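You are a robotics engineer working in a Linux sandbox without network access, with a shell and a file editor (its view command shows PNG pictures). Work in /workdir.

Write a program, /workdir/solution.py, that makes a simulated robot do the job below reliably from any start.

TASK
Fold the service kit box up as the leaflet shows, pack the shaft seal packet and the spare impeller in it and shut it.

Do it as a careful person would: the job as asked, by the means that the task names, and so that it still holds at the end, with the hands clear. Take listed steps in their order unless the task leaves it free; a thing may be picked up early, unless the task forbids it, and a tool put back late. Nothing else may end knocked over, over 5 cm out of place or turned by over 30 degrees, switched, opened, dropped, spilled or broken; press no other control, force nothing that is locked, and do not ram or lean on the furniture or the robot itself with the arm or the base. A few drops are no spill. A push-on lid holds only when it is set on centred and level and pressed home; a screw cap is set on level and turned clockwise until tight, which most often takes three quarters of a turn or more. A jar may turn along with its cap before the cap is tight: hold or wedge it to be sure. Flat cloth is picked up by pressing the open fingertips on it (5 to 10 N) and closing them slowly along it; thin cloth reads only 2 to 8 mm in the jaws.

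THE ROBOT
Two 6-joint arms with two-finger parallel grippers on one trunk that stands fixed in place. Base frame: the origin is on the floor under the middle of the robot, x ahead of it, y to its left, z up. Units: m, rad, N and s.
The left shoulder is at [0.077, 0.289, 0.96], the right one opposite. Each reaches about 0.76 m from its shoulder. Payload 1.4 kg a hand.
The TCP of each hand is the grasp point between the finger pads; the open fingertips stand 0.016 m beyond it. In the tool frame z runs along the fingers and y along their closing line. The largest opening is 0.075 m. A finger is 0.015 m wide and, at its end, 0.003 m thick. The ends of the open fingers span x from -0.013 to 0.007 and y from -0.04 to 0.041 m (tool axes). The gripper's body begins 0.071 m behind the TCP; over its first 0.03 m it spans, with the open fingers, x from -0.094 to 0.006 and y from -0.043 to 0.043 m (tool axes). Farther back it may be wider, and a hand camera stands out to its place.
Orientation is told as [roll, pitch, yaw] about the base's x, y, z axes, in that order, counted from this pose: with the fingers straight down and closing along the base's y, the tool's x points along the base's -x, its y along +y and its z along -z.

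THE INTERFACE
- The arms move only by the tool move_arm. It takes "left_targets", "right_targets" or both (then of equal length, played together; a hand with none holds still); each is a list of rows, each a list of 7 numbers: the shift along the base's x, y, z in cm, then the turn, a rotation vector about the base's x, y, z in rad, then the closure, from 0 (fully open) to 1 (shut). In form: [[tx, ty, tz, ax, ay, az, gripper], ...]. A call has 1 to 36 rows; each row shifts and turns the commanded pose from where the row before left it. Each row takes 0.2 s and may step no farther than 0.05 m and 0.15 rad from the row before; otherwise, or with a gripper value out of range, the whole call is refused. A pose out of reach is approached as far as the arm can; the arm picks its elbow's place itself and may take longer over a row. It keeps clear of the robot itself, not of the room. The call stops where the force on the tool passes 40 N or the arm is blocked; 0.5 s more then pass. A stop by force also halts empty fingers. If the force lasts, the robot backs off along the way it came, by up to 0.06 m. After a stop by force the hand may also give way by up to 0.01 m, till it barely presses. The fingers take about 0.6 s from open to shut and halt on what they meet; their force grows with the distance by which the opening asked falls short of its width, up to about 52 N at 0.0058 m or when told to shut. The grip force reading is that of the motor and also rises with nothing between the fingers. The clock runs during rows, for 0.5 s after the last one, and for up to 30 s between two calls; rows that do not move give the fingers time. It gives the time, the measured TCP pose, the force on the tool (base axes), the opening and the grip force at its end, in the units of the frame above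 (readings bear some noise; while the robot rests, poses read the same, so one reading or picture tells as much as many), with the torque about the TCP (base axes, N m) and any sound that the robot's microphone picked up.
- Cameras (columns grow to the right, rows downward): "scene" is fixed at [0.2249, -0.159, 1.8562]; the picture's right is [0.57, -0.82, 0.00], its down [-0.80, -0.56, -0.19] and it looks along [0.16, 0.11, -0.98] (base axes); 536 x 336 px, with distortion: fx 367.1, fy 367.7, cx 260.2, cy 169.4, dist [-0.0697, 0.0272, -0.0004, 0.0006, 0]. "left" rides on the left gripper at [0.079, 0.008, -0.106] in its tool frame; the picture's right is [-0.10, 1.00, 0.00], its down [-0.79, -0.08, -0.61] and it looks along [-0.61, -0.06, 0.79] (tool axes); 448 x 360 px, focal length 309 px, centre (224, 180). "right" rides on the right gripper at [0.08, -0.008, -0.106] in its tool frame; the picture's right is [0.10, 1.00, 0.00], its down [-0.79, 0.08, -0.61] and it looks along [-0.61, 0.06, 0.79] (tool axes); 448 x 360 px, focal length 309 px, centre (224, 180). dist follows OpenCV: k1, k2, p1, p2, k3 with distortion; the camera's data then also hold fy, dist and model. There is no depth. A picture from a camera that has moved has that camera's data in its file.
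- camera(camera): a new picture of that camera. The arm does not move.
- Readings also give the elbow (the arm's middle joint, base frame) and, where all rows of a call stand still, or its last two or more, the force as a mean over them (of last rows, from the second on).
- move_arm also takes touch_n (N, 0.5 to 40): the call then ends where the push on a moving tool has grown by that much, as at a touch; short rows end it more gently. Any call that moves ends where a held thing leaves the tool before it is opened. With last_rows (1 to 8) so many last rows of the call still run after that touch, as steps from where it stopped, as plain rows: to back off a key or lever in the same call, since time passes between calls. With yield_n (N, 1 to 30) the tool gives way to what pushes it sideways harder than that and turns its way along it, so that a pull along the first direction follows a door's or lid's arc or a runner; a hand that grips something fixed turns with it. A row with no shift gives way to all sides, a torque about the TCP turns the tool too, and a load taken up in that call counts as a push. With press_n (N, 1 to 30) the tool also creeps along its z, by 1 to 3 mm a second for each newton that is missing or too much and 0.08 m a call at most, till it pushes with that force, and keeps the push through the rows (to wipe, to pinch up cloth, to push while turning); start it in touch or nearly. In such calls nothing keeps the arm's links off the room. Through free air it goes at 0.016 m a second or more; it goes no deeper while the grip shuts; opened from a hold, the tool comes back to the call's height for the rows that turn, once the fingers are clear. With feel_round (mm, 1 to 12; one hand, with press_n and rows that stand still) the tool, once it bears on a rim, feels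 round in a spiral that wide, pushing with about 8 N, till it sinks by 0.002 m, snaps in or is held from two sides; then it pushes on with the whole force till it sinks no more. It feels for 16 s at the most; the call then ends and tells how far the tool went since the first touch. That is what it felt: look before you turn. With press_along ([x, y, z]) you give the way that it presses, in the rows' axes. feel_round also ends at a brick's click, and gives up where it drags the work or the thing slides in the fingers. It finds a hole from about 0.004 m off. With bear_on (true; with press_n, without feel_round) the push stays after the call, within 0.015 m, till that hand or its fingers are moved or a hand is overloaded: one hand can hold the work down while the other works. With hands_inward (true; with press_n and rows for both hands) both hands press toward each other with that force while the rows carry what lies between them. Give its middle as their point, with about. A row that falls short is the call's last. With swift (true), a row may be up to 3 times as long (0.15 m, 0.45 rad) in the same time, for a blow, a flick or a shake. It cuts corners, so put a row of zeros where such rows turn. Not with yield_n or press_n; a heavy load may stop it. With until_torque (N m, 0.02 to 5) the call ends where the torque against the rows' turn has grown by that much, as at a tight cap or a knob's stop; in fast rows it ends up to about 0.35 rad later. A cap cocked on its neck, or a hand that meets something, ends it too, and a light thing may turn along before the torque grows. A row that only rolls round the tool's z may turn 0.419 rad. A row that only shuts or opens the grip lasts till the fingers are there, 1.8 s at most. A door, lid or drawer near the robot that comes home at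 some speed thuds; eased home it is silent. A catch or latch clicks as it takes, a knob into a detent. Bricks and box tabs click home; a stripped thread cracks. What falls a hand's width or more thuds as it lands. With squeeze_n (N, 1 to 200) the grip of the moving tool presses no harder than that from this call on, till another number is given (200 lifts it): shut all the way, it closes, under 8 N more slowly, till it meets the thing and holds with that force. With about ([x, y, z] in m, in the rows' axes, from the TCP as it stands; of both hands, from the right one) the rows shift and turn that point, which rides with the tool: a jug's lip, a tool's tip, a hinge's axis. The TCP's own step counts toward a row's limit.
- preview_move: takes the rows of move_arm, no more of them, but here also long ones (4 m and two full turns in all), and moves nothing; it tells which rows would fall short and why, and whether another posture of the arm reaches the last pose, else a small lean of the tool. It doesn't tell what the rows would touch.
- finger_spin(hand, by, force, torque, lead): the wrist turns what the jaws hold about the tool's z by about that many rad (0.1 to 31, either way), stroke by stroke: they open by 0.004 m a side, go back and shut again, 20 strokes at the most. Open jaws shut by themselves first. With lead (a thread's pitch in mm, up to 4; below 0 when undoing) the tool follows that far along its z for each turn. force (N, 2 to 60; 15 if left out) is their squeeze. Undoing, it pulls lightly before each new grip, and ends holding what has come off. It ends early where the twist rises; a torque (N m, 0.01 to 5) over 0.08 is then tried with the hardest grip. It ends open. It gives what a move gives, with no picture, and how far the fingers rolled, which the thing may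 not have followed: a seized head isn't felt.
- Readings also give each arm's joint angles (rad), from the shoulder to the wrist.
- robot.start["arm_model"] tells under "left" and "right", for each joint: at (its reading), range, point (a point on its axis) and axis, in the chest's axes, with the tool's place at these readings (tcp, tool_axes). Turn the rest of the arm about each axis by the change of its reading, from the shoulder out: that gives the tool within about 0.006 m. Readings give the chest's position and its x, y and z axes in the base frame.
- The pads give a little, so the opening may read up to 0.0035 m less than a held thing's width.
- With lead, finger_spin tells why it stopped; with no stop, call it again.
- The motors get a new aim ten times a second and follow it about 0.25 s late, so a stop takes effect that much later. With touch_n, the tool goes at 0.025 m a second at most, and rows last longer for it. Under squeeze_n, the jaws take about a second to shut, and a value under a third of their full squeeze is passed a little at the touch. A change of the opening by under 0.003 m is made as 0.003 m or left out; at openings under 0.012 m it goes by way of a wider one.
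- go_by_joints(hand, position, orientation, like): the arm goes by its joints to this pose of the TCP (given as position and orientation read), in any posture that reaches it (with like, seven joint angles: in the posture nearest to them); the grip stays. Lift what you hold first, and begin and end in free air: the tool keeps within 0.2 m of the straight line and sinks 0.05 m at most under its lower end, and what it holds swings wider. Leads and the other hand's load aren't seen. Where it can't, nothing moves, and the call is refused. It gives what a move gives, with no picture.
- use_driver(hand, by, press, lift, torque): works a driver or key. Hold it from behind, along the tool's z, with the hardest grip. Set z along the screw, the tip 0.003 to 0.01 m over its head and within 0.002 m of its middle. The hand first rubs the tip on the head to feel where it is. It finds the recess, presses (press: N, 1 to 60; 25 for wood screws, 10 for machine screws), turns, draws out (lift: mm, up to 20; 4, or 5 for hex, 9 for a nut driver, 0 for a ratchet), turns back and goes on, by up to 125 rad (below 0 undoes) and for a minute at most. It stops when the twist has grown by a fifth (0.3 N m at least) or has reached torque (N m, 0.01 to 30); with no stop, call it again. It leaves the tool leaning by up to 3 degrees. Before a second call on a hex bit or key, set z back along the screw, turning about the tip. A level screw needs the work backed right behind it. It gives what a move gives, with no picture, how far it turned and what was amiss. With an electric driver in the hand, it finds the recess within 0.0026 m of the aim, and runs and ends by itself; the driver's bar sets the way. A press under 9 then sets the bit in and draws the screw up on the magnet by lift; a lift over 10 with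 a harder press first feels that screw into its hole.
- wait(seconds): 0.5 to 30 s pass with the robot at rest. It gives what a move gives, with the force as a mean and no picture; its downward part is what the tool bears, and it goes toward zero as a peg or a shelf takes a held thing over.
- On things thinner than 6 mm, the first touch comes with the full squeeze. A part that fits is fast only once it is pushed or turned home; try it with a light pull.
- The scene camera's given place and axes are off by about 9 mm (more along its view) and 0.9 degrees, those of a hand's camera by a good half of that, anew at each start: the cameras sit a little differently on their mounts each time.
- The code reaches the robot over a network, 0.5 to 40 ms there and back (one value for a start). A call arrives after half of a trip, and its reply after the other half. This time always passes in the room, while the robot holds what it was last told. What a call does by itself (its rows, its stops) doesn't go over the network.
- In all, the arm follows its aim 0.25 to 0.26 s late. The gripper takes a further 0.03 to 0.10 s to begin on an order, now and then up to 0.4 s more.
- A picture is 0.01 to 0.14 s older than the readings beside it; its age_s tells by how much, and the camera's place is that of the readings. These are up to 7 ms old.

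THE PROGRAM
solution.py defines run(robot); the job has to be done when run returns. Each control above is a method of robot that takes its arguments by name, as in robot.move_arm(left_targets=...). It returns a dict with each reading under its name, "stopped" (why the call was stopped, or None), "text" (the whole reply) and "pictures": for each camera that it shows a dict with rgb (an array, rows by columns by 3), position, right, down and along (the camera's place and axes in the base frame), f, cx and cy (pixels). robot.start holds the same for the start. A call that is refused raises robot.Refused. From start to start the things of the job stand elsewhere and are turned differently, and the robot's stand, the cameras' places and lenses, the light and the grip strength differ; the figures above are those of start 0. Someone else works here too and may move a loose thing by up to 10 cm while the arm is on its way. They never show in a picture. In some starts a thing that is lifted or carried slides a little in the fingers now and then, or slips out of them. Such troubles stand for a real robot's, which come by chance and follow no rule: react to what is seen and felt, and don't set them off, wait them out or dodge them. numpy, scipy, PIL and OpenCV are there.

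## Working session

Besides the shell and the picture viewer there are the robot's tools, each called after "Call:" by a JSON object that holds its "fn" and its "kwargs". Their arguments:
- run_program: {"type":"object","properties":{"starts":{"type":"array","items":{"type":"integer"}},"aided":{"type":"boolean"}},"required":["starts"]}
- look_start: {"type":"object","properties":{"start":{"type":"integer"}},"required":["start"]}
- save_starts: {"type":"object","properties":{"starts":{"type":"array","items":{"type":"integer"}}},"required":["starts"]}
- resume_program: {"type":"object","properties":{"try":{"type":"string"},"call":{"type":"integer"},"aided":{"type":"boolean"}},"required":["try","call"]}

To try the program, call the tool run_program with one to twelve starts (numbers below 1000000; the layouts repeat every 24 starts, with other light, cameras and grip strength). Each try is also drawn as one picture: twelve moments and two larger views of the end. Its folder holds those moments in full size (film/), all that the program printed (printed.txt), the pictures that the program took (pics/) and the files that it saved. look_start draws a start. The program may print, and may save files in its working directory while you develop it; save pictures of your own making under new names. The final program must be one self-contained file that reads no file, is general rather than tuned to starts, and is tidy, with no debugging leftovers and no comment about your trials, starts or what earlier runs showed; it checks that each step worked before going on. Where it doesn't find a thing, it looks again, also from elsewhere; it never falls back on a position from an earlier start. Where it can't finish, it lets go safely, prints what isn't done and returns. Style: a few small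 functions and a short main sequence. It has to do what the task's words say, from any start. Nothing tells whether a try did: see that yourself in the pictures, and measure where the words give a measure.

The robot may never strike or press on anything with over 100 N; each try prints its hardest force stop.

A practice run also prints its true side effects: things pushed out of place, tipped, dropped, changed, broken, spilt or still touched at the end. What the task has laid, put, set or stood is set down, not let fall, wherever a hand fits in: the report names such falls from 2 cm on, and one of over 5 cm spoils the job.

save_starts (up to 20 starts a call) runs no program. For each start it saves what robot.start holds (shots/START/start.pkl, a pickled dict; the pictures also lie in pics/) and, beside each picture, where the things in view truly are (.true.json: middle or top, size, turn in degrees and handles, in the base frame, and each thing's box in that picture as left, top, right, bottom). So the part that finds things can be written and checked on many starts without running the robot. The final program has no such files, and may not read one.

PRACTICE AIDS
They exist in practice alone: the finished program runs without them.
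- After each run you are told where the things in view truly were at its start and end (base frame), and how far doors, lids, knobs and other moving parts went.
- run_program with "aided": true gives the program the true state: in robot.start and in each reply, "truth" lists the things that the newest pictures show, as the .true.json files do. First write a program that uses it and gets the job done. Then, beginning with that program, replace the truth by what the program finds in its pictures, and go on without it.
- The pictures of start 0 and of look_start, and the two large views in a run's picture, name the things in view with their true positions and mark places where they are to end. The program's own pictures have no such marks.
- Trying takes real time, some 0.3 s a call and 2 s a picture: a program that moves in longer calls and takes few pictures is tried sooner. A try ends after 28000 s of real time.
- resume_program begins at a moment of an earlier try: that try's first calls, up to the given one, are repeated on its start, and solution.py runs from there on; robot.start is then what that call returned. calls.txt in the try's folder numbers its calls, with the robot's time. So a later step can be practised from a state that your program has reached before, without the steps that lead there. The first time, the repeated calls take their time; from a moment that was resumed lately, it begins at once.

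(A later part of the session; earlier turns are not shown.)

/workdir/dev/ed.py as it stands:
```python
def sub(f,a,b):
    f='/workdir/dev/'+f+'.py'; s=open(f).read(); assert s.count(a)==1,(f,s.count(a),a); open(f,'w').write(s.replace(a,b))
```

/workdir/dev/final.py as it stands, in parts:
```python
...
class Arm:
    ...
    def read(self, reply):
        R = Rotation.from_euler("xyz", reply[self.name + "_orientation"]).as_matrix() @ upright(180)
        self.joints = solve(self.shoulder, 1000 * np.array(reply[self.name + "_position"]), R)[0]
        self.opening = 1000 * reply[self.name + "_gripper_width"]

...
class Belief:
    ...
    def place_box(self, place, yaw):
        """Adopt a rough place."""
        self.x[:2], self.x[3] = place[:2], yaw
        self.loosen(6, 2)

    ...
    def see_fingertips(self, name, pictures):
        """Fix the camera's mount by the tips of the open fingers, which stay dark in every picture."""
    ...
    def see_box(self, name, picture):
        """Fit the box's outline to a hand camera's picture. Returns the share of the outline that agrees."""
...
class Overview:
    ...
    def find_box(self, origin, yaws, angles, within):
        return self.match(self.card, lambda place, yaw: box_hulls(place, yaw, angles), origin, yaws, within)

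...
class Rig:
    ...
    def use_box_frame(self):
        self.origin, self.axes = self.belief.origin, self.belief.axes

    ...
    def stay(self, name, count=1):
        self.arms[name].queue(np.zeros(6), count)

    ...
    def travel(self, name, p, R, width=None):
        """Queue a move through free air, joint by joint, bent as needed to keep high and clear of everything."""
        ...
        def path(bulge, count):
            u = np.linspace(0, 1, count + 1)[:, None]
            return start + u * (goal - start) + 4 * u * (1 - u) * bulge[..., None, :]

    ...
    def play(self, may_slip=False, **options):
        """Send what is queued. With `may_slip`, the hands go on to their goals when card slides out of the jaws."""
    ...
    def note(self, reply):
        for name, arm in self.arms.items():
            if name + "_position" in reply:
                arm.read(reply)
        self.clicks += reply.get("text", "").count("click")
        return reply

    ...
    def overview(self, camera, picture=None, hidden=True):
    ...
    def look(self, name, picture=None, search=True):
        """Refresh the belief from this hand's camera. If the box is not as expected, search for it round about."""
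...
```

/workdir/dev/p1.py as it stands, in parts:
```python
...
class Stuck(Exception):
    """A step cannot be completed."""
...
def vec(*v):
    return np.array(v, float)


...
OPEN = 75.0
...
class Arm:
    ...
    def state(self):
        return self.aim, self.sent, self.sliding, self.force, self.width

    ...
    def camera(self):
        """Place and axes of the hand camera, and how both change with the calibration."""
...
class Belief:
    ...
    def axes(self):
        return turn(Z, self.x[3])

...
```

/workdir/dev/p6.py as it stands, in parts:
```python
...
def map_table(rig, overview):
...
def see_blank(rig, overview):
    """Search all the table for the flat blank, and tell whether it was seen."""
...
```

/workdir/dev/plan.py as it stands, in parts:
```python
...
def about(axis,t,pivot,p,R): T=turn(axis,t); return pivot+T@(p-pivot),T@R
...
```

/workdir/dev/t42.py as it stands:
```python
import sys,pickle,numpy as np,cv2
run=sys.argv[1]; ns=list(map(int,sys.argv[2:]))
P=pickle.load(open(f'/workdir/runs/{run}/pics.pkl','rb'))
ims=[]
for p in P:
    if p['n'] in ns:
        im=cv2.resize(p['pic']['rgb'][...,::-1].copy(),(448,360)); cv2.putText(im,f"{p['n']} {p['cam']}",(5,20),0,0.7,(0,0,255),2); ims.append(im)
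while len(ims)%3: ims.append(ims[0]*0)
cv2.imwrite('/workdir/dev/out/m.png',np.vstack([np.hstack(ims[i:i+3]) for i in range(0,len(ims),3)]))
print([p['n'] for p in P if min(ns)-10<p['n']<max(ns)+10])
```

```bash
cd /workdir; sed -n '/^class Belief/,$p' dev/p1.py
```

```text
class Belief:
    """A Kalman estimate of the box's place, its crease angles and both arms' calibration, fed by pictures."""

    PLACE, ANGLES = slice(0, 4), slice(4, 4 + len(NAMES))
    CAL = {"left": slice(ANGLES.stop, ANGLES.stop + 16), "right": slice(ANGLES.stop + 16, ANGLES.stop + 32)}

    def __init__(self, start):
        self.x = np.r_[0, 0, TABLE, 0, np.zeros(len(NAMES)), Arm.USUAL, Arm.USUAL]
        self.cov = np.diag(np.r_[15, 15, 3, 3, np.full(len(NAMES), 0.05), Arm.SPREAD, Arm.SPREAD] ** 2)
        self.arms = {name: Arm(name, start, self.x[self.CAL[name]]) for name in HANDS}

    @property
    def origin(self):
        return self.x[:3].copy()

    @property
    def axes(self):
        return turn(Z, self.x[3])

    @property
    def pose(self):
        return self.x[[0, 1, 3]]

    @property
    def angles(self):
        return self.x[self.ANGLES]

    def place_box(self, place, yaw):
        """Adopt a rough place."""
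        self.x[:2], self.x[3] = place[:2], yaw
        self.loosen(6, 2)

    def angle(self, name):
        return self.x[self.ANGLES][NAMES.index(name)]

    def expect(self, name, angle, spread):
        """Replace what is known of a crease."""
        i = self.ANGLES.start + NAMES.index(name)
        self.x[i], self.cov[i], self.cov[:, i] = angle, 0, 0
        self.cov[i, i] = spread ** 2

    def loosen(self, shift, twist):
        """Allow for the box having slid."""
        self.cov[self.PLACE, self.PLACE] += np.diag(vec(shift, shift, 0, twist) ** 2)

    def folded(self):
        return fold_up(self.origin, self.x[3], self.x[self.ANGLES])

    def outline(self):
        return box_outline(self.origin, self.x[3], self.angles)

    def hand_view(self, name, picture, jitter=np.zeros(6)):
        position, axes, _ = self.arms[name].camera()
        return View(picture, position + jitter[:3], expm(jitter[3:]) @ axes)

    def motion_in(self, view, name, points):
        """How the pixels of fixed points move with the state and with the camera's own jitter."""
        pixel = np.stack([view.project(points + 0.01 * e) - view.project(points) for e in np.eye(3)], -1) / 0.01
        jitter = -np.concatenate([pixel, np.cross((points - view.position)[:, None], pixel)], -1)
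        state = np.zeros((len(points), 2, len(self.x)))
        state[..., self.CAL[name]] = jitter @ self.arms[name].camera()[2]
        return pixel, np.concatenate([state, jitter], -1)

    def see_fingertips(self, name, pictures):
        """Fix the camera's mount by the tips of the open fingers, which stay dark in every picture."""
        arm = self.arms[name]
        brightest = np.max([gaussian_filter(p["rgb"].mean(2), 0.6) for p in pictures], 0)
        tips = np.array([[5.5, side * 39.5, 16] for side in (1, -1)])

        def pixels(cal):
            return View(pictures[0], arm.mount[0] + cal[10:13], expm(cal[13:16]) @ arm.mount[1]).project(tips).ravel()

        found = []
        for u, v in pixels(np.zeros(16)).reshape(2, 2).astype(int):
            patch = brightest[v - 55:v + 75, u - 55:u + 55]
            level = (np.percentile(patch, 3) + np.percentile(patch[:15], 50)) / 2
            labels = cv2.connectedComponents((patch < level).astype(np.uint8))[1]
            finger = np.isin(labels, labels[-1][labels[-1] > 0])
            top = np.flatnonzero(finger.sum(1) >= 2)
            if not len(top) or top[0] < 3:
                return
            rows = slice(top[0] - 1, top[0] + 3)
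            column = np.nonzero(finger[rows])[1].mean()
            profile = sample(patch, np.c_[np.full(50, column), top[0] - 3 + np.arange(50) / 10])
            found += [u - 55 + column, v - 55 + top[0] - 3 + np.argmax(profile < level) / 10]
        H = np.zeros((4, len(self.x)))
        H[:, self.CAL[name]] = np.stack([pixels(arm.cal + 1e-4 * e) - pixels(arm.cal) for e in np.eye(16)], 1) / 1e-4
        gain = self.cov @ H.T @ np.linalg.inv(H @ self.cov @ H.T + 0.5 ** 2 * np.eye(4))
        self.x += gain @ (found - pixels(arm.cal))
        self.cov -= gain @ H @ self.cov

    def visible_edges(self, view, hidden):
        """Points of the box's silhouette that this camera sees, with their pixels, image normals and panels."""
        R = np.tile(self.folded()[0][EDGE_PANEL], (2, 1, 1))
        along, face = np.einsum("nij,nj->ni", R, np.r_[EDGE_ALONG, -EDGE_ALONG]), R[:, :, 2]
        points = np.tile(self.outline(), (2, 1))
        outward = np.cross(along, points - view.position)
        points += CARD / 2 * np.sign(np.sum(outward * face, 1, keepdims=True)) * face
        uv = view.project(points)
        normal = unit((view.project(points + 0.1 * along) - uv)[:, ::-1] * [1, -1] + 1e-9)
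        box = covered(view, box_hulls(self.origin, self.x[3], self.angles), 0).astype(np.float32)
        seen = ((points - view.position) @ view.axes[:, 2] > 40) & (sample(hidden, uv, 1) < 0.5)
        seen &= sample(box, uv + 2.2 * normal) + sample(box, uv + 8 * normal) < 0.3
        return points[seen], uv[seen], normal[seen], np.tile(EDGE_PANEL, 2)[seen]

    def see_box(self, name, picture):
        """Fit the box's outline to a hand camera's picture. Returns the share of the outline that agrees."""
        n = len(self.x)
        drift = np.zeros(n)
        drift[self.CAL[name]][:6] = 0.04 * DEG
        drift[self.ANGLES] = 2.0 * (np.abs(self.angles) > 10) * (np.diag(self.cov)[self.ANGLES] < 9)
        prior = np.r_[self.x, np.zeros(6)]
        information = np.linalg.inv(np.pad(self.cov + np.diag(drift ** 2), (0, 6))
                                    + np.diag(np.r_[np.zeros(n), [0.6] * 3, [0.12 * DEG] * 3] ** 2))
        state, cov = prior.copy(), np.linalg.inv(information)
        view = self.hand_view(name, picture)
        hidden = covered(view, hand_hulls(self.arms[name])[:3] + hand_hulls(self.arms[other(name)]), 8).astype(np.float32)
        brown = np.minimum(tones(view)[0], 0.55)
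        for shrink in (1, 0.8, 0.6, 0.4, 0.25, 0.15, 0.08, 0.04, 0.02):
            view = self.hand_view(name, picture, state[n:])
            points, uv, normal, panel = self.visible_edges(view, hidden)
            if len(points) < 10:
                break
            pixel, H = self.motion_in(view, name, points)
            _, _, creases, axes = self.folded()
            H[..., :3] = pixel
            H[..., 3] = np.einsum("nij,nj->ni", pixel, np.cross(Z, points - self.origin)) * DEG
            swing = np.cross(axes, points[:, None] - creases) * MOVES[panel][..., None] * DEG
            H[..., self.ANGLES][..., 1:] = np.einsum("nij,nkj->nik", pixel, swing[:, 1:])
            H = np.einsum("ni,nik->nk", normal, H)
            reach = np.clip(3 * shrink * np.sqrt(np.sum(H @ cov * H, 1)), 3, 60)
            offset, strength = nearest_edge(brown, hidden, uv, normal, reach)
            found = strength > 0.1
            step = np.zeros(n + 6)
            for k in range(10):
                scale = np.maximum(0.7, reach * (1 if k < 2 else 0.2))
                weight = found / (1 + ((offset - H @ step) / scale) ** 2) ** 2 / (reach / 2) ** 2
                total = information + (H.T * weight) @ H
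                step = np.linalg.solve(total, (H.T * weight) @ offset - information @ (state - prior))
            state += step
            self.x[:] = state[:n]
        else:
            agree = found & (np.abs(offset - H @ step) < 1.5)
            self.last_fit = view, uv, agree  # dev
            if agree.mean() > 0.4:
                self.cov = np.linalg.inv(total)[:n, :n]
                return agree.mean()
        self.x[:] = prior[:n]
        return 0.0


def nearest_edge(image, hidden, uv, normal, reach):
    """Offset and size of the clearest drop in the image along each normal, near ones preferred."""
    steps = np.arange(-reach.max() - 2, reach.max() + 2.1, 0.5)
    line = uv[:, None] + normal[:, None] * steps[:, None]
    values, blocked = sample(image, line), sample(hidden, line, 1) > 0
    drop = np.where(blocked[:, :-6] | blocked[:, 6:], 0, values[:, :-6] - values[:, 6:])
    steps = steps[3:-3]
    away = np.abs(steps) / reach[:, None]
    best = np.clip(np.where(away <= 1, drop * (1 - 0.4 * away), -1).argmax(1), 1, len(steps) - 2)
    around = [drop[np.arange(len(uv)), best + k] for k in (-1, 0, 1)]
    return steps[best] + 0.5 * peak(*around), around[1]
```

```bash
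cd /workdir; sed -n '/^class Arm/,/^class Belief/p' dev/p1.py | head -95; cat dev/t53.py; ls runs/*/pics.pkl | wc -l; nproc
```

```text
class Arm:
    """One arm: its readings, its calibration, and the rows that bring a point of the hand to a goal."""

    # joint offsets, sag of four joints, camera shift and camera turn
    SPREAD = np.r_[[1.3 * DEG] * 3, [2 * DEG] * 3, [0.5 * DEG] * 4, [5.0] * 3, [0.5 * DEG] * 3]
    USUAL = np.r_[[0] * 6, vec(0.5, 0.2, 1.0, 1.0) * DEG, [0] * 6]

    def __init__(self, name, start, calibration):
        self.name, self.cal = name, calibration
        self.shoulder = 1000 * np.array(start["chest position"]) + vec(60, 300 if name == "left" else -300, 0)
        self.read(start)
        tcp, R = chain(self.shoulder, self.joints)[:2]
        view = View(start["pictures"][name])
        self.mount = (view.position - tcp) @ R, R.T @ view.axes
        self.point, self.width = TIP, self.opening
        self.rest()

    def read(self, reply):
        R = Rotation.from_euler("xyz", reply[self.name + "_orientation"]).as_matrix() @ upright(180)
        self.joints = solve(self.shoulder, 1000 * np.array(reply[self.name + "_position"]), R)[0]
        self.opening = 1000 * reply[self.name + "_gripper_width"]

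    def rest(self):
        """Take the measured posture as the commanded one."""
        self.aim, self.sent = self.joints, self.joints
        self.sliding, self.force = np.zeros(6), np.zeros(3)
        self.rows, self.done = [], self.state()

    def state(self):
        return self.aim, self.sent, self.sliding, self.force, self.width

    def rewind(self, state):
        """Forget the queued rows and go on from an earlier command."""
        self.aim, self.sent, self.sliding, self.force, self.width = self.done = state
        self.rows = []

    def queue(self, step, count):
        """Add rows that share a step of the commanded pose, each with the command that it leads to."""
        closure = float(np.clip(1 - self.width / OPEN, 0, 1))
        self.rows += [([*map(float, step / count), closure], self.state()) for _ in range(count)]

    def slack(self, joints):
        return self.cal[:6] + np.r_[0, self.cal[6:10], 0] * gravity_load(self.shoulder, joints)

    def pose(self, joints=None):
        """Where the chosen point of the hand truly is, and the tool axes."""
        joints = self.joints if joints is None else joints
        tcp, R = chain(self.shoulder, joints + self.slack(joints))[:2]
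        return tcp + R @ self.point, R

    def camera(self):
        """Place and axes of the hand camera, and how both change with the calibration."""
        tcp, R, axes, points = chain(self.shoulder, self.joints + self.slack(self.joints))
        position = tcp + R @ (self.mount[0] + self.cal[10:13])
        twists = np.c_[np.cross(axes, position - points), axes]
        sag = (twists * gravity_load(self.shoulder, self.joints)[:, None])[1:5]
        change = np.r_[twists, sag, np.kron(np.eye(2), R.T)]
        return position, R @ expm(self.cal[13:16]) @ self.mount[1], change.T

    def push(self):
        """The force that the hand exerts, from how far the joints are held back."""
        tcp, R, axes, points = chain(self.shoulder, self.joints)
        lever = np.cross(axes, tcp + R @ self.point - points) / (STIFFNESS * FRICTION)[:, None]
        lag = (self.sent - self.joints - DROOP) / FRICTION - 0.7 * self.sliding
        return np.linalg.lstsq(lever, lag, rcond=None)[0]

    def balls(self):
        """The balls that cover the arm, as it stands and as it is commanded."""
        return balls_of(self.shoulder, np.array([self.joints, self.sent]), self.opening)

    def give(self, direction):
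        """How far the hand is held back for each newton that it exerts in a direction."""
        tcp, R, axes, points = chain(self.shoulder, self.aim)
        lever = np.cross(axes, tcp + R @ self.point - points)
        return np.linalg.norm(lever.T @ (lever @ direction / STIFFNESS))

    def reach(self, p, R, force, width):
        """Queue rows toward a true pose, led by what friction and the wanted force will hold the joints back."""
        joints, margin = solve(self.shoulder, p - R @ self.point, R)
        if margin < -0.25:
            raise Stuck(f"a pose is out of the {self.name} arm's reach")
        _, _, axes, points = chain(self.shoulder, joints)
        aim = joints - self.slack(joints)
        self.sliding = np.clip(self.sliding + (aim - self.aim) / 0.004, -1, 1)
        lead = np.cross(axes, p - points) @ force / STIFFNESS + FRICTION * self.sliding + DROOP
        sent = np.clip(aim + lead, JOINT_LOW + 0.01, JOINT_HIGH - 0.01)
        (p0, R0), (p1, R1) = chain(self.shoulder, self.sent)[:2], chain(self.shoulder, sent)[:2]
        self.aim, self.sent, self.force, self.width = aim, sent, force, width
        step = np.r_[(p1 - p0) / 10, logm(R1 @ R0.T)]
        self.queue(step, int(max(np.linalg.norm(step[:3]) / 4.9, np.linalg.norm(step[3:]) / 0.148)) + 1)


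def finger_hull(side, opening):
    """Corners of one finger in the tool frame."""
    corners = [(6, 0, 16), (-6, 0, 16), (6, 3, 16), (-6, 3, 16), (7, 0, -65), (7, 32, -42), (7, 32, -65),
"replay the survey of a run: python dev/t53.py RUN_startK"
import sys; sys.path.insert(0,'/workdir/dev')
from p6 import *
import pickle,p6,p2
np.set_printoptions(precision=1,suppress=True,linewidth=200)
run=sys.argv[1]; k=run.split('start')[1]
P=pickle.load(open(f'/workdir/runs/{run}/pics.pkl','rb'))
class R: start=pickle.load(open(f'/workdir/shots/{k}/start.pkl','rb'))
Rig.debug=lambda *a:None
g=Rig(R); it=iter(P); ims=[]
def picture(g,cam):
    p=next(it); assert p['cam']==cam; g.note(p['r']); return p['pic']
def play(g,**o):
    for a in g.arms.values(): a.rewind(a.state())
Rig.picture=picture; Rig.play=play
look=Rig.look
def lk(g,h,pic=None,**k):
    b=g.belief; x0=b.x[:4].copy(); s=look(g,h,pic,**k); c=b.x[b.CAL[h]]
    print(h,x0,'->',b.x[:4],round(s,2),'sd',np.sqrt(np.diag(b.cov))[:4],'cal',c[:6]/DEG,c[10:13],c[13:]/DEG)
    v,uv,ag=b.last_fit; im=v.rgb[...,::-1].astype(np.uint8).copy()
    for p,a in zip(uv,ag): cv2.circle(im,tuple(p.astype(int)),1,(0,255,0) if a else (0,0,255),-1)
    ims.append(im); return s
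Rig.look=lk
pb=Belief.place_box
def pl(b,p,y): print('  place_box',p,y); pb(b,p,y)
Belief.place_box=pl
if len(sys.argv)<3: p6.find_item=lambda *a:None
survey(g); print(P[0]['T']['service kit box']['centre'],g.belief.x[:4])
while len(ims)%4: ims.append(0*ims[0])
cv2.imwrite('/workdir/dev/out/m.png',np.vstack([np.hstack(ims[i:i+4]) for i in range(0,len(ims),4)]))
101
2
```

```bash
cd /workdir; cat > dev/t60.py <<'EOF'
"replay the ten calibration pictures: python dev/t60.py MODE RUN..."
import sys; sys.path.insert(0,'/workdir/dev')
from p6 import *
import pickle,time,glob,os
np.set_printoptions(precision=1,suppress=True,linewidth=200)
def load(run):
    P=pickle.load(open(f'/workdir/runs/{run}/pics.pkl','rb'))
    if len(P)<11 or [p['cam'] for p in P[:11]]!=['scene']+['left']*5+['right']*5: return None,None
    st={'chest position':[0,0,0.9598],'pictures':{'scene':P[0]['pic'],'left':P[1]['pic'],'right':P[6]['pic']}}
    st.update({k:v for k,v in P[1]['r'].items() if k.startswith('left')}); st.update({k:v for k,v in P[6]['r'].items() if k.startswith('right')})
    class R: start=st
    g=Rig(R); g.note(P[0]['r'])
    if not see_blank(g,g.overview('scene',P[0]['pic'])):
        b=P[0]['T']['service kit box']; g.belief.place_box(np.array(b['centre'])*1000+[10,-8,0],b['yaw']+1); g.use_box_frame()
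    map_table(g,g.overview('scene',P[0]['pic']))
    return g,P
def old(g,h,Q):
    shares=[]
    for p in Q: g.note(p['r']); shares.append(g.look(h,p['pic'],search=max(shares,default=0)<0.68))
    g.belief.see_fingertips(h,[p['pic'] for p in Q])
def new(g,h,Q):
    shots=[]
    for p in Q: g.note(p['r']); shots.append((p['pic'],g.arms[h].joints))
    fit_arm(g,h,shots)
def check(g,P,ims):
    b=g.belief; out=[]
    for p in P[1:11]:
        g.note(p['r']); x,c=b.x.copy(),b.cov.copy(); out.append(b.see_box(p['cam'],p['pic'])); b.x[:]=x; b.cov=c
        v,uv,ag=b.last_fit; im=p['pic']['rgb'][...,::-1].copy()
        if out[-1]:
            for q,a in zip(uv,ag): cv2.circle(im,tuple(q.astype(int)),1,(0,255,0) if a else (0,0,255),-1)
        ims.append(cv2.resize(im,(336,270)))
    return np.array(out)
if __name__=='__main__':
  import io,contextlib
  runs=sys.argv[2:]
  for run in runs:
    with contextlib.redirect_stdout(io.StringIO()):
        g,P=load(run)
        if g is None: continue
        t=time.time()
        for h,Q in (('left',P[1:6]),('right',P[6:11])): globals()[sys.argv[1]](g,h,Q)
        t=time.time()-t; ims=[]; s=check(g,P,ims)
    b=P[0]['T']['service kit box']; z=[np.linalg.norm((g.belief.x[g.belief.CAL[h]]-Arm.USUAL)/Arm.SPREAD) for h in HANDS]
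    print(run,(100*s).round().astype(int),'err',g.belief.x[:4]-np.r_[np.array(b['centre'])*1000-[0,0,1],b['yaw']],'chi',np.array(z),f'{t:.0f}s',flush=True)
    cv2.imwrite('/workdir/dev/out/m.png',np.vstack([np.hstack(ims[:5]),np.hstack(ims[5:])]))
EOF
python dev/t60.py old 127_start1201 127_start1216 127_start1211
```

```text
127_start1201 [91 97 87 99 96 97 74 93 87 84] err [-2.6  0.9  2.7  0.9] chi [2.  2.7] 1s
127_start1216 [44 43 58 57  0 91 76 72 75 93] err [-10.7   6.2   3.2  -0.9] chi [4.9 4. ] 1s
127_start1211 [94 81 90 81 91 80  0 66 50 67] err [-19.8  -1.    2.5   0.9] chi [3.5 4.3] 0s
```

View /workdir/dev/out/m.png

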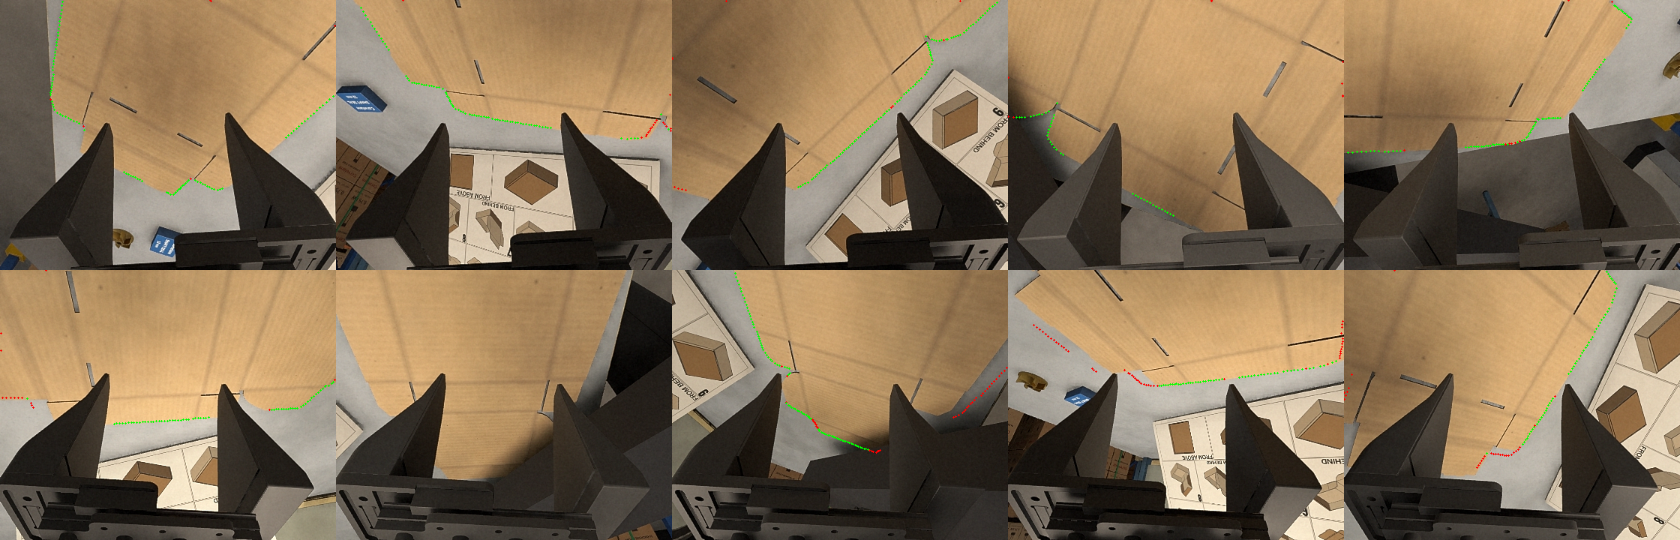

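```bash
cd /workdir/dev; cat > e3.py <<'EOF'
from ed import sub
sub('p1','''    def see_box(self, name, picture):
        """Fit the box's outline to a hand camera's picture. Returns the share of the outline that agrees."""
''','''    def see_box(self, name, picture, guess=None):
        """Fit the box's outline to a hand camera's picture. Returns the share of the outline that agrees.

        The fit sets out from the guess, if there is one, for where the box shows in this picture.
        """
''')
sub('p1','''        state, cov = prior.copy(), np.linalg.inv(information)
''','''        state, cov = prior.copy(), np.linalg.inv(information)
        if guess is not None:
            state[[0, 1, 3]] = self.x[[0, 1, 3]] = guess
            cov /= 9
''')
sub('p2','''    def look(self, name, picture=None, search=True):
        """Refresh the belief from this hand's camera. If the box is not as expected, search for it round about."""
        picture, belief = picture or self.picture(name), self.belief
        share = belief.see_box(name, picture)
        if search and share < 0.68:
            yaws = belief.x[3] + np.arange(-30, 31, 2)
            place, yaw, agrees = self.overview(name, picture).find_box(belief.origin, yaws, belief.angles, 130)
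''','''    def search(self, name, picture, turns, within):
        yaws = self.belief.x[3] + np.arange(-turns, turns + 1, 2)
        return self.overview(name, picture).find_box(self.belief.origin, yaws, self.belief.angles, within)

    def look(self, name, picture=None):
        """Refresh the belief from this hand's camera. If the box is not as expected, search for it round about."""
        picture, belief = picture or self.picture(name), self.belief
        share = belief.see_box(name, picture)
        if share < 0.68:
            place, yaw, agrees = self.search(name, picture, 30, 130)
''')
sub('p2','''    pictures, shares = [], []
    for i in chosen[:1] + sorted(chosen[1:], key=lambda i: joints[i, 5]):
        rig.travel(name, places[i], axes[i], width=OPEN)
        rig.stay(name)
        rig.play()
        pictures.append(rig.picture(name))
        shares.append(rig.look(name, pictures[-1], search=max(shares, default=0) < 0.68))
    rig.belief.see_fingertips(name, pictures)
    rig.use_box_frame()
    if max(shares) < 0.6:
        raise Stuck(f"the {name} hand's camera does not find the blank")
''','''    shots = []
    for i in chosen[:1] + sorted(chosen[1:], key=lambda i: joints[i, 5]):
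        rig.travel(name, places[i], axes[i], width=OPEN)
        rig.stay(name)
        rig.play()
        shots.append((rig.picture(name), rig.arms[name].joints))
    if fit_arm(rig, name, shots) < 0.6:
        raise Stuck(f"the {name} hand's camera does not find the blank")
''')
sub('p2','''def calibrate(rig, name):''','''def fit_arm(rig, name, shots):
    """Fit the belief to pictures with their joint angles, beginning with each in turn, and keep the best fit.

    Returns the share of the outlines that agrees with it.
    """
    belief, arm = rig.belief, rig.arms[name]
    belief.see_fingertips(name, [picture for picture, _ in shots])
    prior, fits = (belief.x.copy(), belief.cov), []
    for first, guided in product(range(len(shots)), (False, True)):
        belief.x[:], belief.cov = prior
        shares = []
        for picture, arm.joints in shots[first:] + shots[:first]:
            guess = None
            if guided and not shares:
                place, yaw, _ = rig.search(name, picture, 12, 70)
                guess = vec(*place[:2], yaw)
            shares.append(belief.see_box(name, picture, guess))
        fits.append((np.mean(shares), belief.x.copy(), belief.cov))
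    print("fits", np.array([100 * fit[0] for fit in fits]).round())
    agrees, belief.x[:], belief.cov = max(fits, key=lambda fit: fit[0])
    arm.joints = shots[-1][1]
    rig.use_box_frame()
    return agrees


def calibrate(rig, name):''')
EOF
python e3.py; grep -n "self.cov -=\|self.cov\[" p1.py; sed -i 's/with contextlib.redirect_stdout(io.StringIO()):/with contextlib.redirect_stdout(sys.stdout if os.environ.get("V") else io.StringIO()):/' t60.py; cd ..; V=1 python dev/t60.py new 127_start1201 127_start1216 127_start1211
```

```text
411:        self.x[i], self.cov[i], self.cov[:, i] = angle, 0, 0
412:        self.cov[i, i] = spread ** 2
416:        self.cov[self.PLACE, self.PLACE] += np.diag(vec(shift, shift, 0, twist) ** 2)
462:        self.cov -= gain @ H @ self.cov
fits [89. 89. 96. 95. 96. 96. 94. 95. 91. 91.]
fits [86. 86. 81. 81. 86. 86. 83. 83. 86. 86.]
127_start1201 [94 96 88 98 96 94 72 95 86 88] err [-3.3  2.9  0.7  0.9] chi [2.1 2.4] 6s
fits [95. 96. 95. 96. 95. 94. 93. 96. 97. 97.]
fits [10. 89. 89. 89. 91. 91. 47. 46. 89. 89.]
127_start1216 [ 98  97  92  97  95 100  89  99  96  88] err [  4.5 -13.5   0.3  -2.9] chi [5.  4.1] 6s
fits [87. 87. 86. 85. 87. 88. 87. 87. 88. 88.]
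fits [83. 83. 87. 87. 79. 79. 86. 85. 81. 84.]
127_start1211 [91 80 93 91 93 94 85 83 89 88] err [-12.7   5.5   0.1   2.7] chi [4.  4.1] 5s
```

```bash
cd /workdir; R=$(ls runs/*/pics.pkl | cut -d/ -f2 | grep -E '^1(1[5-9]|2)'); echo $R | wc -w; (OMP_NUM_THREADS=1 python dev/t60.py new $R > dev/out/new.txt 2>&1 &) ; sed -n '/== flap/,/== wm/p' runs/127_start1217/log.txt | sed 's/| est.*//; s/ w[0-9.]* g[0-9]*//; s/swept//' | cut -c1-135 | grep -v "^see\|^carry\|^again\|^coarse\|^peer" | sed -n '5,36p'
```

```text
61
388 nipped l:-88,48,26 P1,0,-2
389 hold l:-88,48,26 P1,0,-2
390 slid l:-46,-54,29 P0,-0,-1 box[490   3 745] 39 t0
look left 0.93 [-0.1 -1.2  0.2]
share 1.87 right (-20, 0, -6, -28) hold [ 80.  220.    4.2] [-1.5  1.5 -9.8] [-6.9  6.9  2.1]
look left 0.69 [ 0.3 -1.3  0.2]
397 hold l:80,219,2 P0,0,-17 box[490   3 742] 39 t0
look right 0.93 [-0.8 -0.3 -0.3]
400 at edge r:-124,192,1 P6,1,-5
401 lifted 45 5 r:-117,190,25 P9,0,-1 w-=31
402 dwelt r:-116,190,25 P9,0,-2
403 released r:-138,196,2 P0,0,-1 w-=13
404  [-125.   195.     2.6] [0. 0. 0.] r:-128,195,3 P1,0,-1
405  [-122.5  195.     9.3] [0. 0. 0.] r:-121,195,8 P6,0,1 w-=18
406  [-118.6  195.    16.5] [-0.  0. -0.] r:-118,195,17 P6,0,1 w-=30
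407  [-113.7  195.    24.4] [0. 0. 0.] r:-114,194,23 P5,0,1 w-=39
408  [-107.7  195.    30.9] [-0.6  0.1 -0.4] r:-101,194,34 P4,1,-1 w-=63
409  [-100.5  195.    33.4] [-0.9  0.1 -0.7] r:-98,195,36 P4,1,-1 w-=68
410  [-92.2 195.   34.6] [-0.9  0.2 -0.9] r:-91,194,37 P4,1,-3 w-=74
411  [-85.3 195.   34.5] [-0.9  0.3 -0.8] r:-85,194,34 P5,2,-4 w-=80
412  [-79.5 195.   34.6] [-0.3  0.4 -0.2] r:-86,194,29 P4,1,-2 w-=78
413  [-73.5 195.   34.4] [0.7 0.5 0.7] r:-85,194,28 P6,1,-3 w-=81
414  [-67.4 195.   33.4] [1.6 0.6 1.3] r:-77,194,28 P8,2,-4 w-=99
415  [-61.3 195.   31.3] [2.2 0.7 1.9] r:-70,193,26 P8,2,-4 w-=118
416  [-55.9 195.   27.7] [2.1 0.7 2. ] r:-58,195,25 P6,1,-2 w-=139
417  [-55.9 195.   27.7] [0.9 0.4 1.2] r:-43,198,34 P3,0,-1 w-=129
418  [-55.9 195.   27.7] [-1.4  0.2 -0.4] r:-31,197,40 P-0,-1,-0 w-=72
418 held r:-31,197,40 P-0,-1,-0
445 held r:-64,181,1 P8,2,-18 w-=62
measure wing- 56
449 SETBACK the wing- does not stay folded l:78,480,191 P1,-0,-5 w-=57
measure wing- 59
```

```bash
cd /workdir; for s in 1201 1211 1216; do echo $s; sed -n '/== flap/,/SETBACK the wing/p' runs/127_start$s/log.txt | sed 's/| est.*//; s/ w[0-9.]* g[0-9]*//; s/swept//' | cut -c1-110 | grep -v "^see\|^carry\|^again\|^coarse\|^peer\|^look" | tail -25 | head -17; done
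```

```text
1201
share 1.84 right (-20, 0, -6, -28) hold [ 80.  220.    4.2] [-1.5  1.5 -9.8] [-6.9  6.9  2.1]
391 hold l:83,219,0 P-0,-0,-18 box[488  -8 742] 38 t0
394 at edge r:-124,193,1 P6,1,-5
395 lifted 45 9 r:-119,192,23 P10,-0,-1 w-=20 w+=2
396 dwelt r:-119,192,23 P10,-0,-1 w-=23
397 released r:-136,196,3 P1,1,-3 w-=6 w+=-0
398  [-125.   195.     2.6] [0. 0. 0.] r:-126,196,3 P1,0,-1
399  [-122.5  195.     9.3] [0.1 0.  0.1] r:-122,196,8 P6,0,2 w-=11
400  [-118.6  195.    16.5] [0.2 0.  0.4] r:-120,195,14 P7,-0,2 w-=19
401  [-113.7  195.    24.4] [0.7 0.  0.8] r:-119,195,20 P6,-1,3 w-=23
402  [-107.7  195.    30.9] [ 0.9 -0.   0.5] r:-109,195,34 P6,1,-1 w-=48
403  [-100.5  195.    33.4] [ 0.5 -0.  -0.4] r:-96,195,40 P6,1,-2 w-=69
404  [-92.2 195.   34.6] [-0.8 -0.  -1.7] r:-78,195,44 P5,1,-3 w-=93
405  [-85.3 195.   34.5] [-1.5 -0.  -2.2] r:-78,195,39 P3,0,-2 w-=97
406  [-79.5 195.   34.6] [-1.   0.1 -1.4] r:-85,193,28 P3,0,-1 w-=82
407  [-73.5 195.   34.4] [ 0.1  0.4 -0.2] r:-85,192,24 P5,1,-3
408  [-67.4 195.   33.4] [1.2 0.7 0.9] r:-80,192,25 P6,2,-3 w-=95
1211
share 1.58 right (-8, 0, 0, -28) hold [ 80.  235.    6.5] [ 1.5 -5.7 -8.1] [-2.1  7.8 -5.9]
599 hold l:75,241,-1 P1,-1,-18
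602 at edge r:-125,203,0 P6,0,-4
603 lifted 43 9 r:-119,202,20 P9,-1,3 w-=25
604 dwelt r:-119,202,21 P9,-1,2
605 released r:-140,205,2 P0,1,-3 w-=9
606  [-125.  207.    2.] [0. 0. 0.] r:-126,206,2 P0,0,-0
607  [-122.5  207.     8.6] [0.  0.  0.1] r:-122,205,7 P5,-0,4 w-=15
608  [-118.6  207.    15.9] [0.1 0.  0.2] r:-119,205,15 P6,0,2 w-=26
609  [-113.7  207.    23.7] [0.4 0.  0.5] r:-117,204,20 P5,-0,4 w-=34
610  [-107.7  207.    30.3] [0.6 0.2 0.7] r:-110,205,29 P5,-0,3 w-=48
611  [-100.5  207.    32.7] [0.3 0.4 0.2] r:-97,205,37 P5,1,-0 w-=68
612  [-92.2 207.   34. ] [-0.5  0.5 -0.4] r:-83,206,39 P4,1,-2 w-=88
613  [-85.3 207.   33.9] [-1.1  0.5 -0.9] r:-79,206,38 P4,1,-4 w-=96
614  [-79.5 207.   33.9] [-1.4  0.5 -1.2] r:-75,208,36 P4,1,-3 w-=102
615  [-73.5 207.   33.8] [-1.4  0.4 -1.2] r:-74,208,34 P4,1,-4 w-=108
616  [-67.4 207.   32.8] [-0.8  0.4 -0.7] r:-74,208,29 P3,0,-3 w-=111
1216
share 1.88 right (-20, 0, -6, -28) hold [ 80.  220.    4.2] [-1.5  1.5 -9.8] [-6.9  6.9  2.1]
668 hold l:82,219,3 P-1,0,-18 box[485   8 742] 42 t0
671 at edge r:-127,188,-2 P6,2,-4
672 lifted 43 -1 r:-114,185,28 P9,1,-2 w-=42
673 dwelt r:-114,185,29 P9,1,-2
674 released r:-140,195,3 P0,1,-2 w-=20
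675  [-125.   195.     2.6] [0. 0. 0.] r:-126,194,2 P-0,0,-0
676  [-122.5  195.     9.3] [-0.1  0.  -0.2] r:-120,192,11 P5,1,2 w-=30
677  [-118.6  195.    16.5] [-0.4  0.  -0.6] r:-114,192,19 P5,1,1 w-=42
678  [-113.7  195.    24.4] [-0.9  0.  -1.1] r:-105,192,27 P4,1,0 w-=59
679  [-107.7  195.    30.9] [-1.4  0.2 -0.9] r:-103,193,29 P2,0,1 w-=64
680  [-100.5  195.    33.4] [-1.4  0.4 -0.5] r:-100,193,30 P2,0,1 w-=66
681  [-92.2 195.   34.6] [-1.2  0.6 -0.1] r:-95,193,32 P3,1,-1 w-=74
682  [-85.3 195.   34.5] [-0.9  0.7 -0. ] r:-88,194,34 P4,2,-1 w-=81
683  [-79.5 195.   34.6] [-0.5  0.8 -0. ] r:-84,193,34 P5,3,-4 w-=88
684  [-73.5 195.   34.4] [-0.3  0.9  0.2] r:-77,194,32 P5,2,-3 w-=105
685  [-67.4 195.   33.4] [0.  0.9 0.6] r:-70,195,30 P6,2,-4 w-=118
```

```bash
cd /workdir; for b in 119 120 121 124 127; do echo "batch $b ($(ls -d runs/${b}_* 2>/dev/null| wc -l)):" $(cat runs/${b}_*/log.txt 2>/dev/null | grep -o "SETBACK.*" | sed 's/ l:.*//; s/SETBACK //; s/: stopped.*//' | sort | uniq -c | tr -s ' ' | tr '\n' ';'); done; cat dev/out/new.txt | awk '{$1=$1};1' | cut -c1-100 | head -20
```

```text
batch 119 (12): 23 a flap could not be lifted; 4 a move fell short; 5 a move was cut short; 1 the box is not where it was; 1 the box's outline is not to be seen; 4 the impeller could not be closed in on; 1 the impeller is not in the box; 1 the packet could not be set down; 2 the wing- does not stay folded;
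batch 120 (6):
batch 121 (12): 4 a flap could not be lifted; 5 a move was cut short; 30 the back wall does not stay up; 9 the box is not where it was; 3 the inner wall does not go down; 5 the lid has sprung open; 5 the lid's flap was missed; 1 the packet is not in the jaws; 8 the tabs did not click; 2 the wing- does not stay folded;
batch 124 (12): 3 a flap could not be lifted; 2 a move fell short; 4 a move was cut short; 1 the box is not where it was; 1 the flap does not stay folded; 6 the impeller is not to be seen; 1 the inner wall does not go down; 1 the packet is not in the box; 2 the packet is not in the jaws; 6 the tabs did not click; 6 the wing- does not stay folded;
batch 127 (8): 1 a finger came down on the packet; 2 a flap could not be lifted; 6 a move fell short; 3 a move was cut short; 9 the side- does not stay folded; 4 the wing- does not stay folded;
115_start0 [ 99 99 90 100 95 80 85 98 96 94] err [-0.6 3.6 1.1 1.5] chi [1.7 1.9] 5s
115_start14 [99 99 96 95 50 87 95 83 92 96] err [12.2 -6.7 0.9 -0.7] chi [2.7 2.5] 5s
115_start15 [95 82 97 93 96 97 93 94 99 87] err [-1. -5.7 2.4 -0.2] chi [2.6 3.2] 5s
115_start22 [99 91 97 89 97 87 92 86 79 92] err [11.5 -6.9 1.4 -1. ] chi [4. 3.9] 5s
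115_start4 [ 97 78 96 0 100 90 83 88 98 96] err [-1.7 -0.2 1.2 0.2] chi [2.8 3.2] 5s
```

```bash
cd /workdir; cat > dev/t61.py <<'EOF'
"sweeps of a panel: true angle and radial place of the finger at the late stations"
import sys,re,glob,numpy as np
tag={'wm':('flap','w-',-82,45.5),'wp':('wm','w+',82,45.5),'sm':('room','s-',-86.5,53.5),'sp':('sm','s+',86.5,53.5)}[sys.argv[1]]
for b in sys.argv[2:]:
  for f in sorted(glob.glob(f'/workdir/runs/{b}_*/log.txt')):
    s=open(f).read()
    if '== '+tag[0] not in s: continue
    s=s.split('== '+tag[0]+' ')[1].split('\n== ')[0]; ang=0; out=[]; k=0
    for l in s.split('\n'):
        m=re.search(re.escape(tag[1])+r'=(-?\d+)',l.split('| est')[0])
        if m: ang=int(m[1])
        if 'released' in l: k=0; out.append(f'[r{ang}')
        m=re.search(r'swept.*?\].*?\] [lr]:(-?\d+),(-?\d+),(-?\d+)',l)
        if m:
            k+=1; r=np.hypot(int(m[1])-tag[2],int(m[3]))
            if k in(5,7,9,11,12,13,14,15): out.append(f'{ang}/{tag[3]-r:.0f}')
        m=re.search(r'measure '+'(wing|side)'+r'[-+] (\d+)',l)
        if m and out and out[-1][-1]!=']': out.append(f'={m[2]}]')
    print(f.split('/')[3],*out[:32])
EOF
python dev/t61.py wm 124 127 | cut -c1-200
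```

```text
124_start51 [r50 57/7 82/9 98/10 116/13 126/13 138/14 138/13 138/12 =100] [r90 90/-146 90/-130 90/-119 90/-107 90/-100 90/-94 90/-94 90/-94 =89]
124_start54 [r15 55/7 71/8 95/9 116/11 125/10 135/12 135/11 138/10 =90] [r92 92/-147 92/-129 92/-119 92/-106 92/-100 92/-94 92/-94 92/-94 =89]
124_start55 [r18 58/9 76/10 89/10 115/11 126/11 135/12 136/12 136/12 =90] [r93 93/-144 93/-128 93/-121 93/-108 93/-102 93/-95 93/-95 93/-95 =90]
124_start56 [r17 56/10 76/10 91/10 116/11 125/11 136/12 140/11 140/12 =100] [r94 94/-145 94/-133 94/-119 94/-109 94/-100 94/-96 94/-95 94/-95 =87]
124_start57 [r4 5/10 5/9 5/12 5/15 5/14 5/17 5/4 5/4 =19] [r16 49/6 71/7 93/8 114/9 123/10 137/11 139/10 139/10 =95] [r89 89/-148 89/-129 89/-119 89/-108 89/-99 89/-94 89/-94 89/-94 =90]
124_start59 [r0 0/17 0/18 0/16 0/15 0/9 0/17 0/11 0/8 =20] [r0 0/11 0/17 0/13 0/12 0/10 0/13 0/11 0/6 =19] [r1 2/13 2/16 2/14 2/14 2/14 2/10 2/10 2/8 =23] [r10 49/7
124_start62 [r12 58/5 81/7 89/13 115/13 125/14 137/14 140/14 142/6 =90] [r91 91/-146 91/-130 91/-119 91/-111 91/-104 91/-95 91/-95 91/-94 =89]
124_start63 [r9 41/4 87/4 98/9 102/16 119/15 134/16 135/15 135/14 =90] [r92 92/-146 92/-128 92/-120 92/-107 92/-99 92/-91 92/-91 92/-91 =90]
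124_start68 [r22 50/9 71/9 92/8 112/9 124/9 133/10 133/9 136/9 =90] [r90 90/-141 90/-131 90/-125 90/-114 90/-102 90/-94 90/-94 90/-94 =87]
124_start69 [r5 40/1 93/2 91/11 93/19 109/19 128/19 135/9 139/-2 =56] [r56 59/7 84/10 104/10 110/16 113/22 129/22 132/17 139/2 =90] [r95 95/-147 95/-131 95/-120 95/-108 95/-100 95/-95 95/-95 95/-95 =9
124_start70 [r9 54/5 81/5 90/12 108/14 120/14 133/14 138/12 140/7 =81] [r92 92/-145 92/-128 92/-121 92/-107 92/-102 92/-94 92/-94 92/-94 =90]
127_start1201 [r6 48/2 93/1 82/17 95/20 114/20 133/19 141/7 76/-19 =59] [r58 61/4 83/9 107/9 120/11 130/11 139/12 139/12 141/12 =89] [r94 94/-142 94/-133 94/-126 94/-111 94/-102 94/-95 94/-95 94/-95 =
127_start1211 [r9 48/5 88/6 102/9 111/15 112/19 135/20 137/19 144/1 =57] [r58 58/5 84/11 106/10 122/10 130/11 140/12 142/12 142/12 =90] [r95 95/-144 95/-129 95/-118 95/-109 95/-103 95/-95 95/-95 95/-9
127_start1212 [r10 50/5 86/5 96/11 109/14 122/15 137/15 137/14 142/6 =90] [r95 95/-144 95/-127 95/-121 95/-107 95/-101 95/-94 95/-94 95/-94 =90]
127_start1213 [r9 61/5 82/6 92/11 114/14 124/15 139/15 139/14 140/12 =90] [r91 91/-145 91/-128 91/-120 91/-105 91/-99 91/-94 91/-94 91/-94 =90]
127_start1214 [r10 51/5 85/5 92/11 105/14 120/15 135/15 139/15 141/11 =90] [r92 92/-144 92/-129 92/-121 92/-109 92/-104 92/-95 92/-95 92/-95 =89]
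127_start1215 [r8 52/3 80/3 87/14 108/15 121/15 135/16 136/16 140/4 =90] [r94 94/-145 94/-128 94/-121 94/-107 94/-99 94/-91 94/-91 94/-91 =90]
127_start1216 [r20 64/10 74/11 88/11 118/13 128/14 141/15 144/6 99/-4 =57] [r60 60/4 84/10 108/8 124/9 129/11 141/12 141/12 143/12 =90] [r96 96/-146 96/-128 96/-120 96/-107 96/-100 96/-95 96/-95 96/-9
127_start1217 [r13 63/7 74/7 78/16 99/17 118/17 139/11 129/-6 72/-19 =56] [r57 59/5 80/12 103/10 119/11 126/12 139/13 141/12 141/12 =90] [r96 96/-144 96/-129 96/-121 96/-109 96/-102 96/-95 96/-95 96/-
```

```bash
cd /workdir; sed -n '/== pi/,$p' runs/127_start1216/log.txt | sed 's/ w[0-9.]* g[0-9]*//; s/swept//' | cut -c1-165 | grep -v "^see\|^carry" | grep -v "^[0-9]*  \[" | head -50
```

```text
860 == pi box[417  26 741] 1 t0 bk=38 be+=88 s+=89 w+=99 be-=88 w-=96 s-=91 fl=74 fr=90 fe+=90 fe-=90 in=93 tp=86 | est[418.3  15.1 742.4  -1.7] s-=92 s+=93 fe-=90 f
left 0.96 (0, 180, 0)
right 0.95 (0, 0, 0)
look right 0.89 [-0.6 -2.6  0.1]
look left 0.91 [ 0.2 -0.  -0.1]
879 held r:4,-78,41 P-0,0,0
887 held r:0,-67,103 P0,1,-1
903 held r:0,-62,56 P-0,0,-1
903 tucked r:0,-62,56 P-0,0,-1
904 shifted r:-1,-32,71 P-0,0,-3 ld=79 fl=97
906 pressed r:1,-28,61 P1,0,-14 ld=83 w+=116 fl=96
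inside packet [ 23.2 103.5  -2.5] 0.0
peer left 0.95 [165.   0.]
coarse 80.0 look left 0.94 [ 0.5  1.  -0.1]
measure lid 82
look right 0.97 [ 0.2 -0.1  0.2]
915 hold r:-3,-37,62 P1,2,-19 bk=88 ld=85 w+=112 fl=93
   ! 916 ['stopped in row 10 (right hand): the force on the tool passed its limit at 40 N (the readings are from after the stop); the commanded pose is now the measu
916 SETBACK a move was cut short: stopped in row 10 (right hand): the force on the tool passed its limit at 40 N (the readings are from after the stop); the commande
again [405.4  26.2 740. ] 2.458684160384438 0.9
left 0.96 (0, 180, 0)
right 0.95 (0, 0, 0)
look right 0.99 [-4.6 -3.5  0. ]
look left 0.96 [2.2 0.8 0. ]
939 held r:3,-78,42 P-0,-1,0
947 held r:-2,-64,98 P1,0,-0
963 held r:0,-63,57 P-0,-0,-0
963 tucked r:0,-63,57 P-0,-0,-0
964 shifted r:-1,-32,71 P0,0,-4 ld=83 fl=93
966 pressed r:1,-28,66 P1,1,-15 bk=88 w+=101
inside packet [  1.2 100.7  -2.4] 0.0
peer right 0.94 [195.   0.]
coarse 90.0 look right 0.97 [ 2.2  1.  -0. ]
measure lid 89
973 == shut box[419  21 741] 1 t0 bk=87 be+=89 ld=83 s+=90 w+=103 be-=90 w-=96 s-=91 fl=93 fr=90 fe+=90 fe-=90 in=93 tp=86 | est[418.4  11.5 742.4  -1.5] s-=93 s+=90
```

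```bash
cd /workdir; grep -h " pressed r\|measure lid" runs/12[147]_*/log.txt | sed 's/.*pressed r:[-0-9]*,[-0-9]*,/z/; s/ P.*//; s/measure lid /L/' | tr '\n' ' '; python dev/t42.py 127_start1216 909 910 911 969 970 971; cat dev/out/new.txt | awk '{$1=$1};1' | python -c "
import sys,re,numpy as np
for l in sys.stdin:
    v=np.array(list(map(int,re.search(r'\[(.*?)\]',l)[1].split())))
    if v[:5].mean()<82 or v[5:].mean()<82 or v.min()<60: print(l.strip())
"; wc -l dev/out/new.txt
```

```text
z48 L90.0 0.96 91 z82 z79 z79 z80 z79 z50 L90.0 0.88 89 z50 L90.0 0.95 90 z47 L91 z49 L90 z49 L89 z48 L90 z49 L90 z50 L90 z49 L90 z50 L89 z49 L90 z49 L90 z50 L90 z48 L90 z51 L90 z50 L90 z49 L90 z49 L90 z61 L82 z66 L89 z49 L90 [909, 911, 914, 920, 922, 924, 969, 971]
115_start14 [99 99 96 95 50 87 95 83 92 96] err [12.2 -6.7 0.9 -0.7] chi [2.7 2.5] 5s
115_start4 [ 97 78 96 0 100 90 83 88 98 96] err [-1.7 -0.2 1.2 0.2] chi [2.8 3.2] 5s
119_start4 [ 97 75 96 44 96 88 86 90 100 96] err [-1.9 -0.7 1.1 0.1] chi [2.8 3.3] 5s
17 dev/out/new.txt
```

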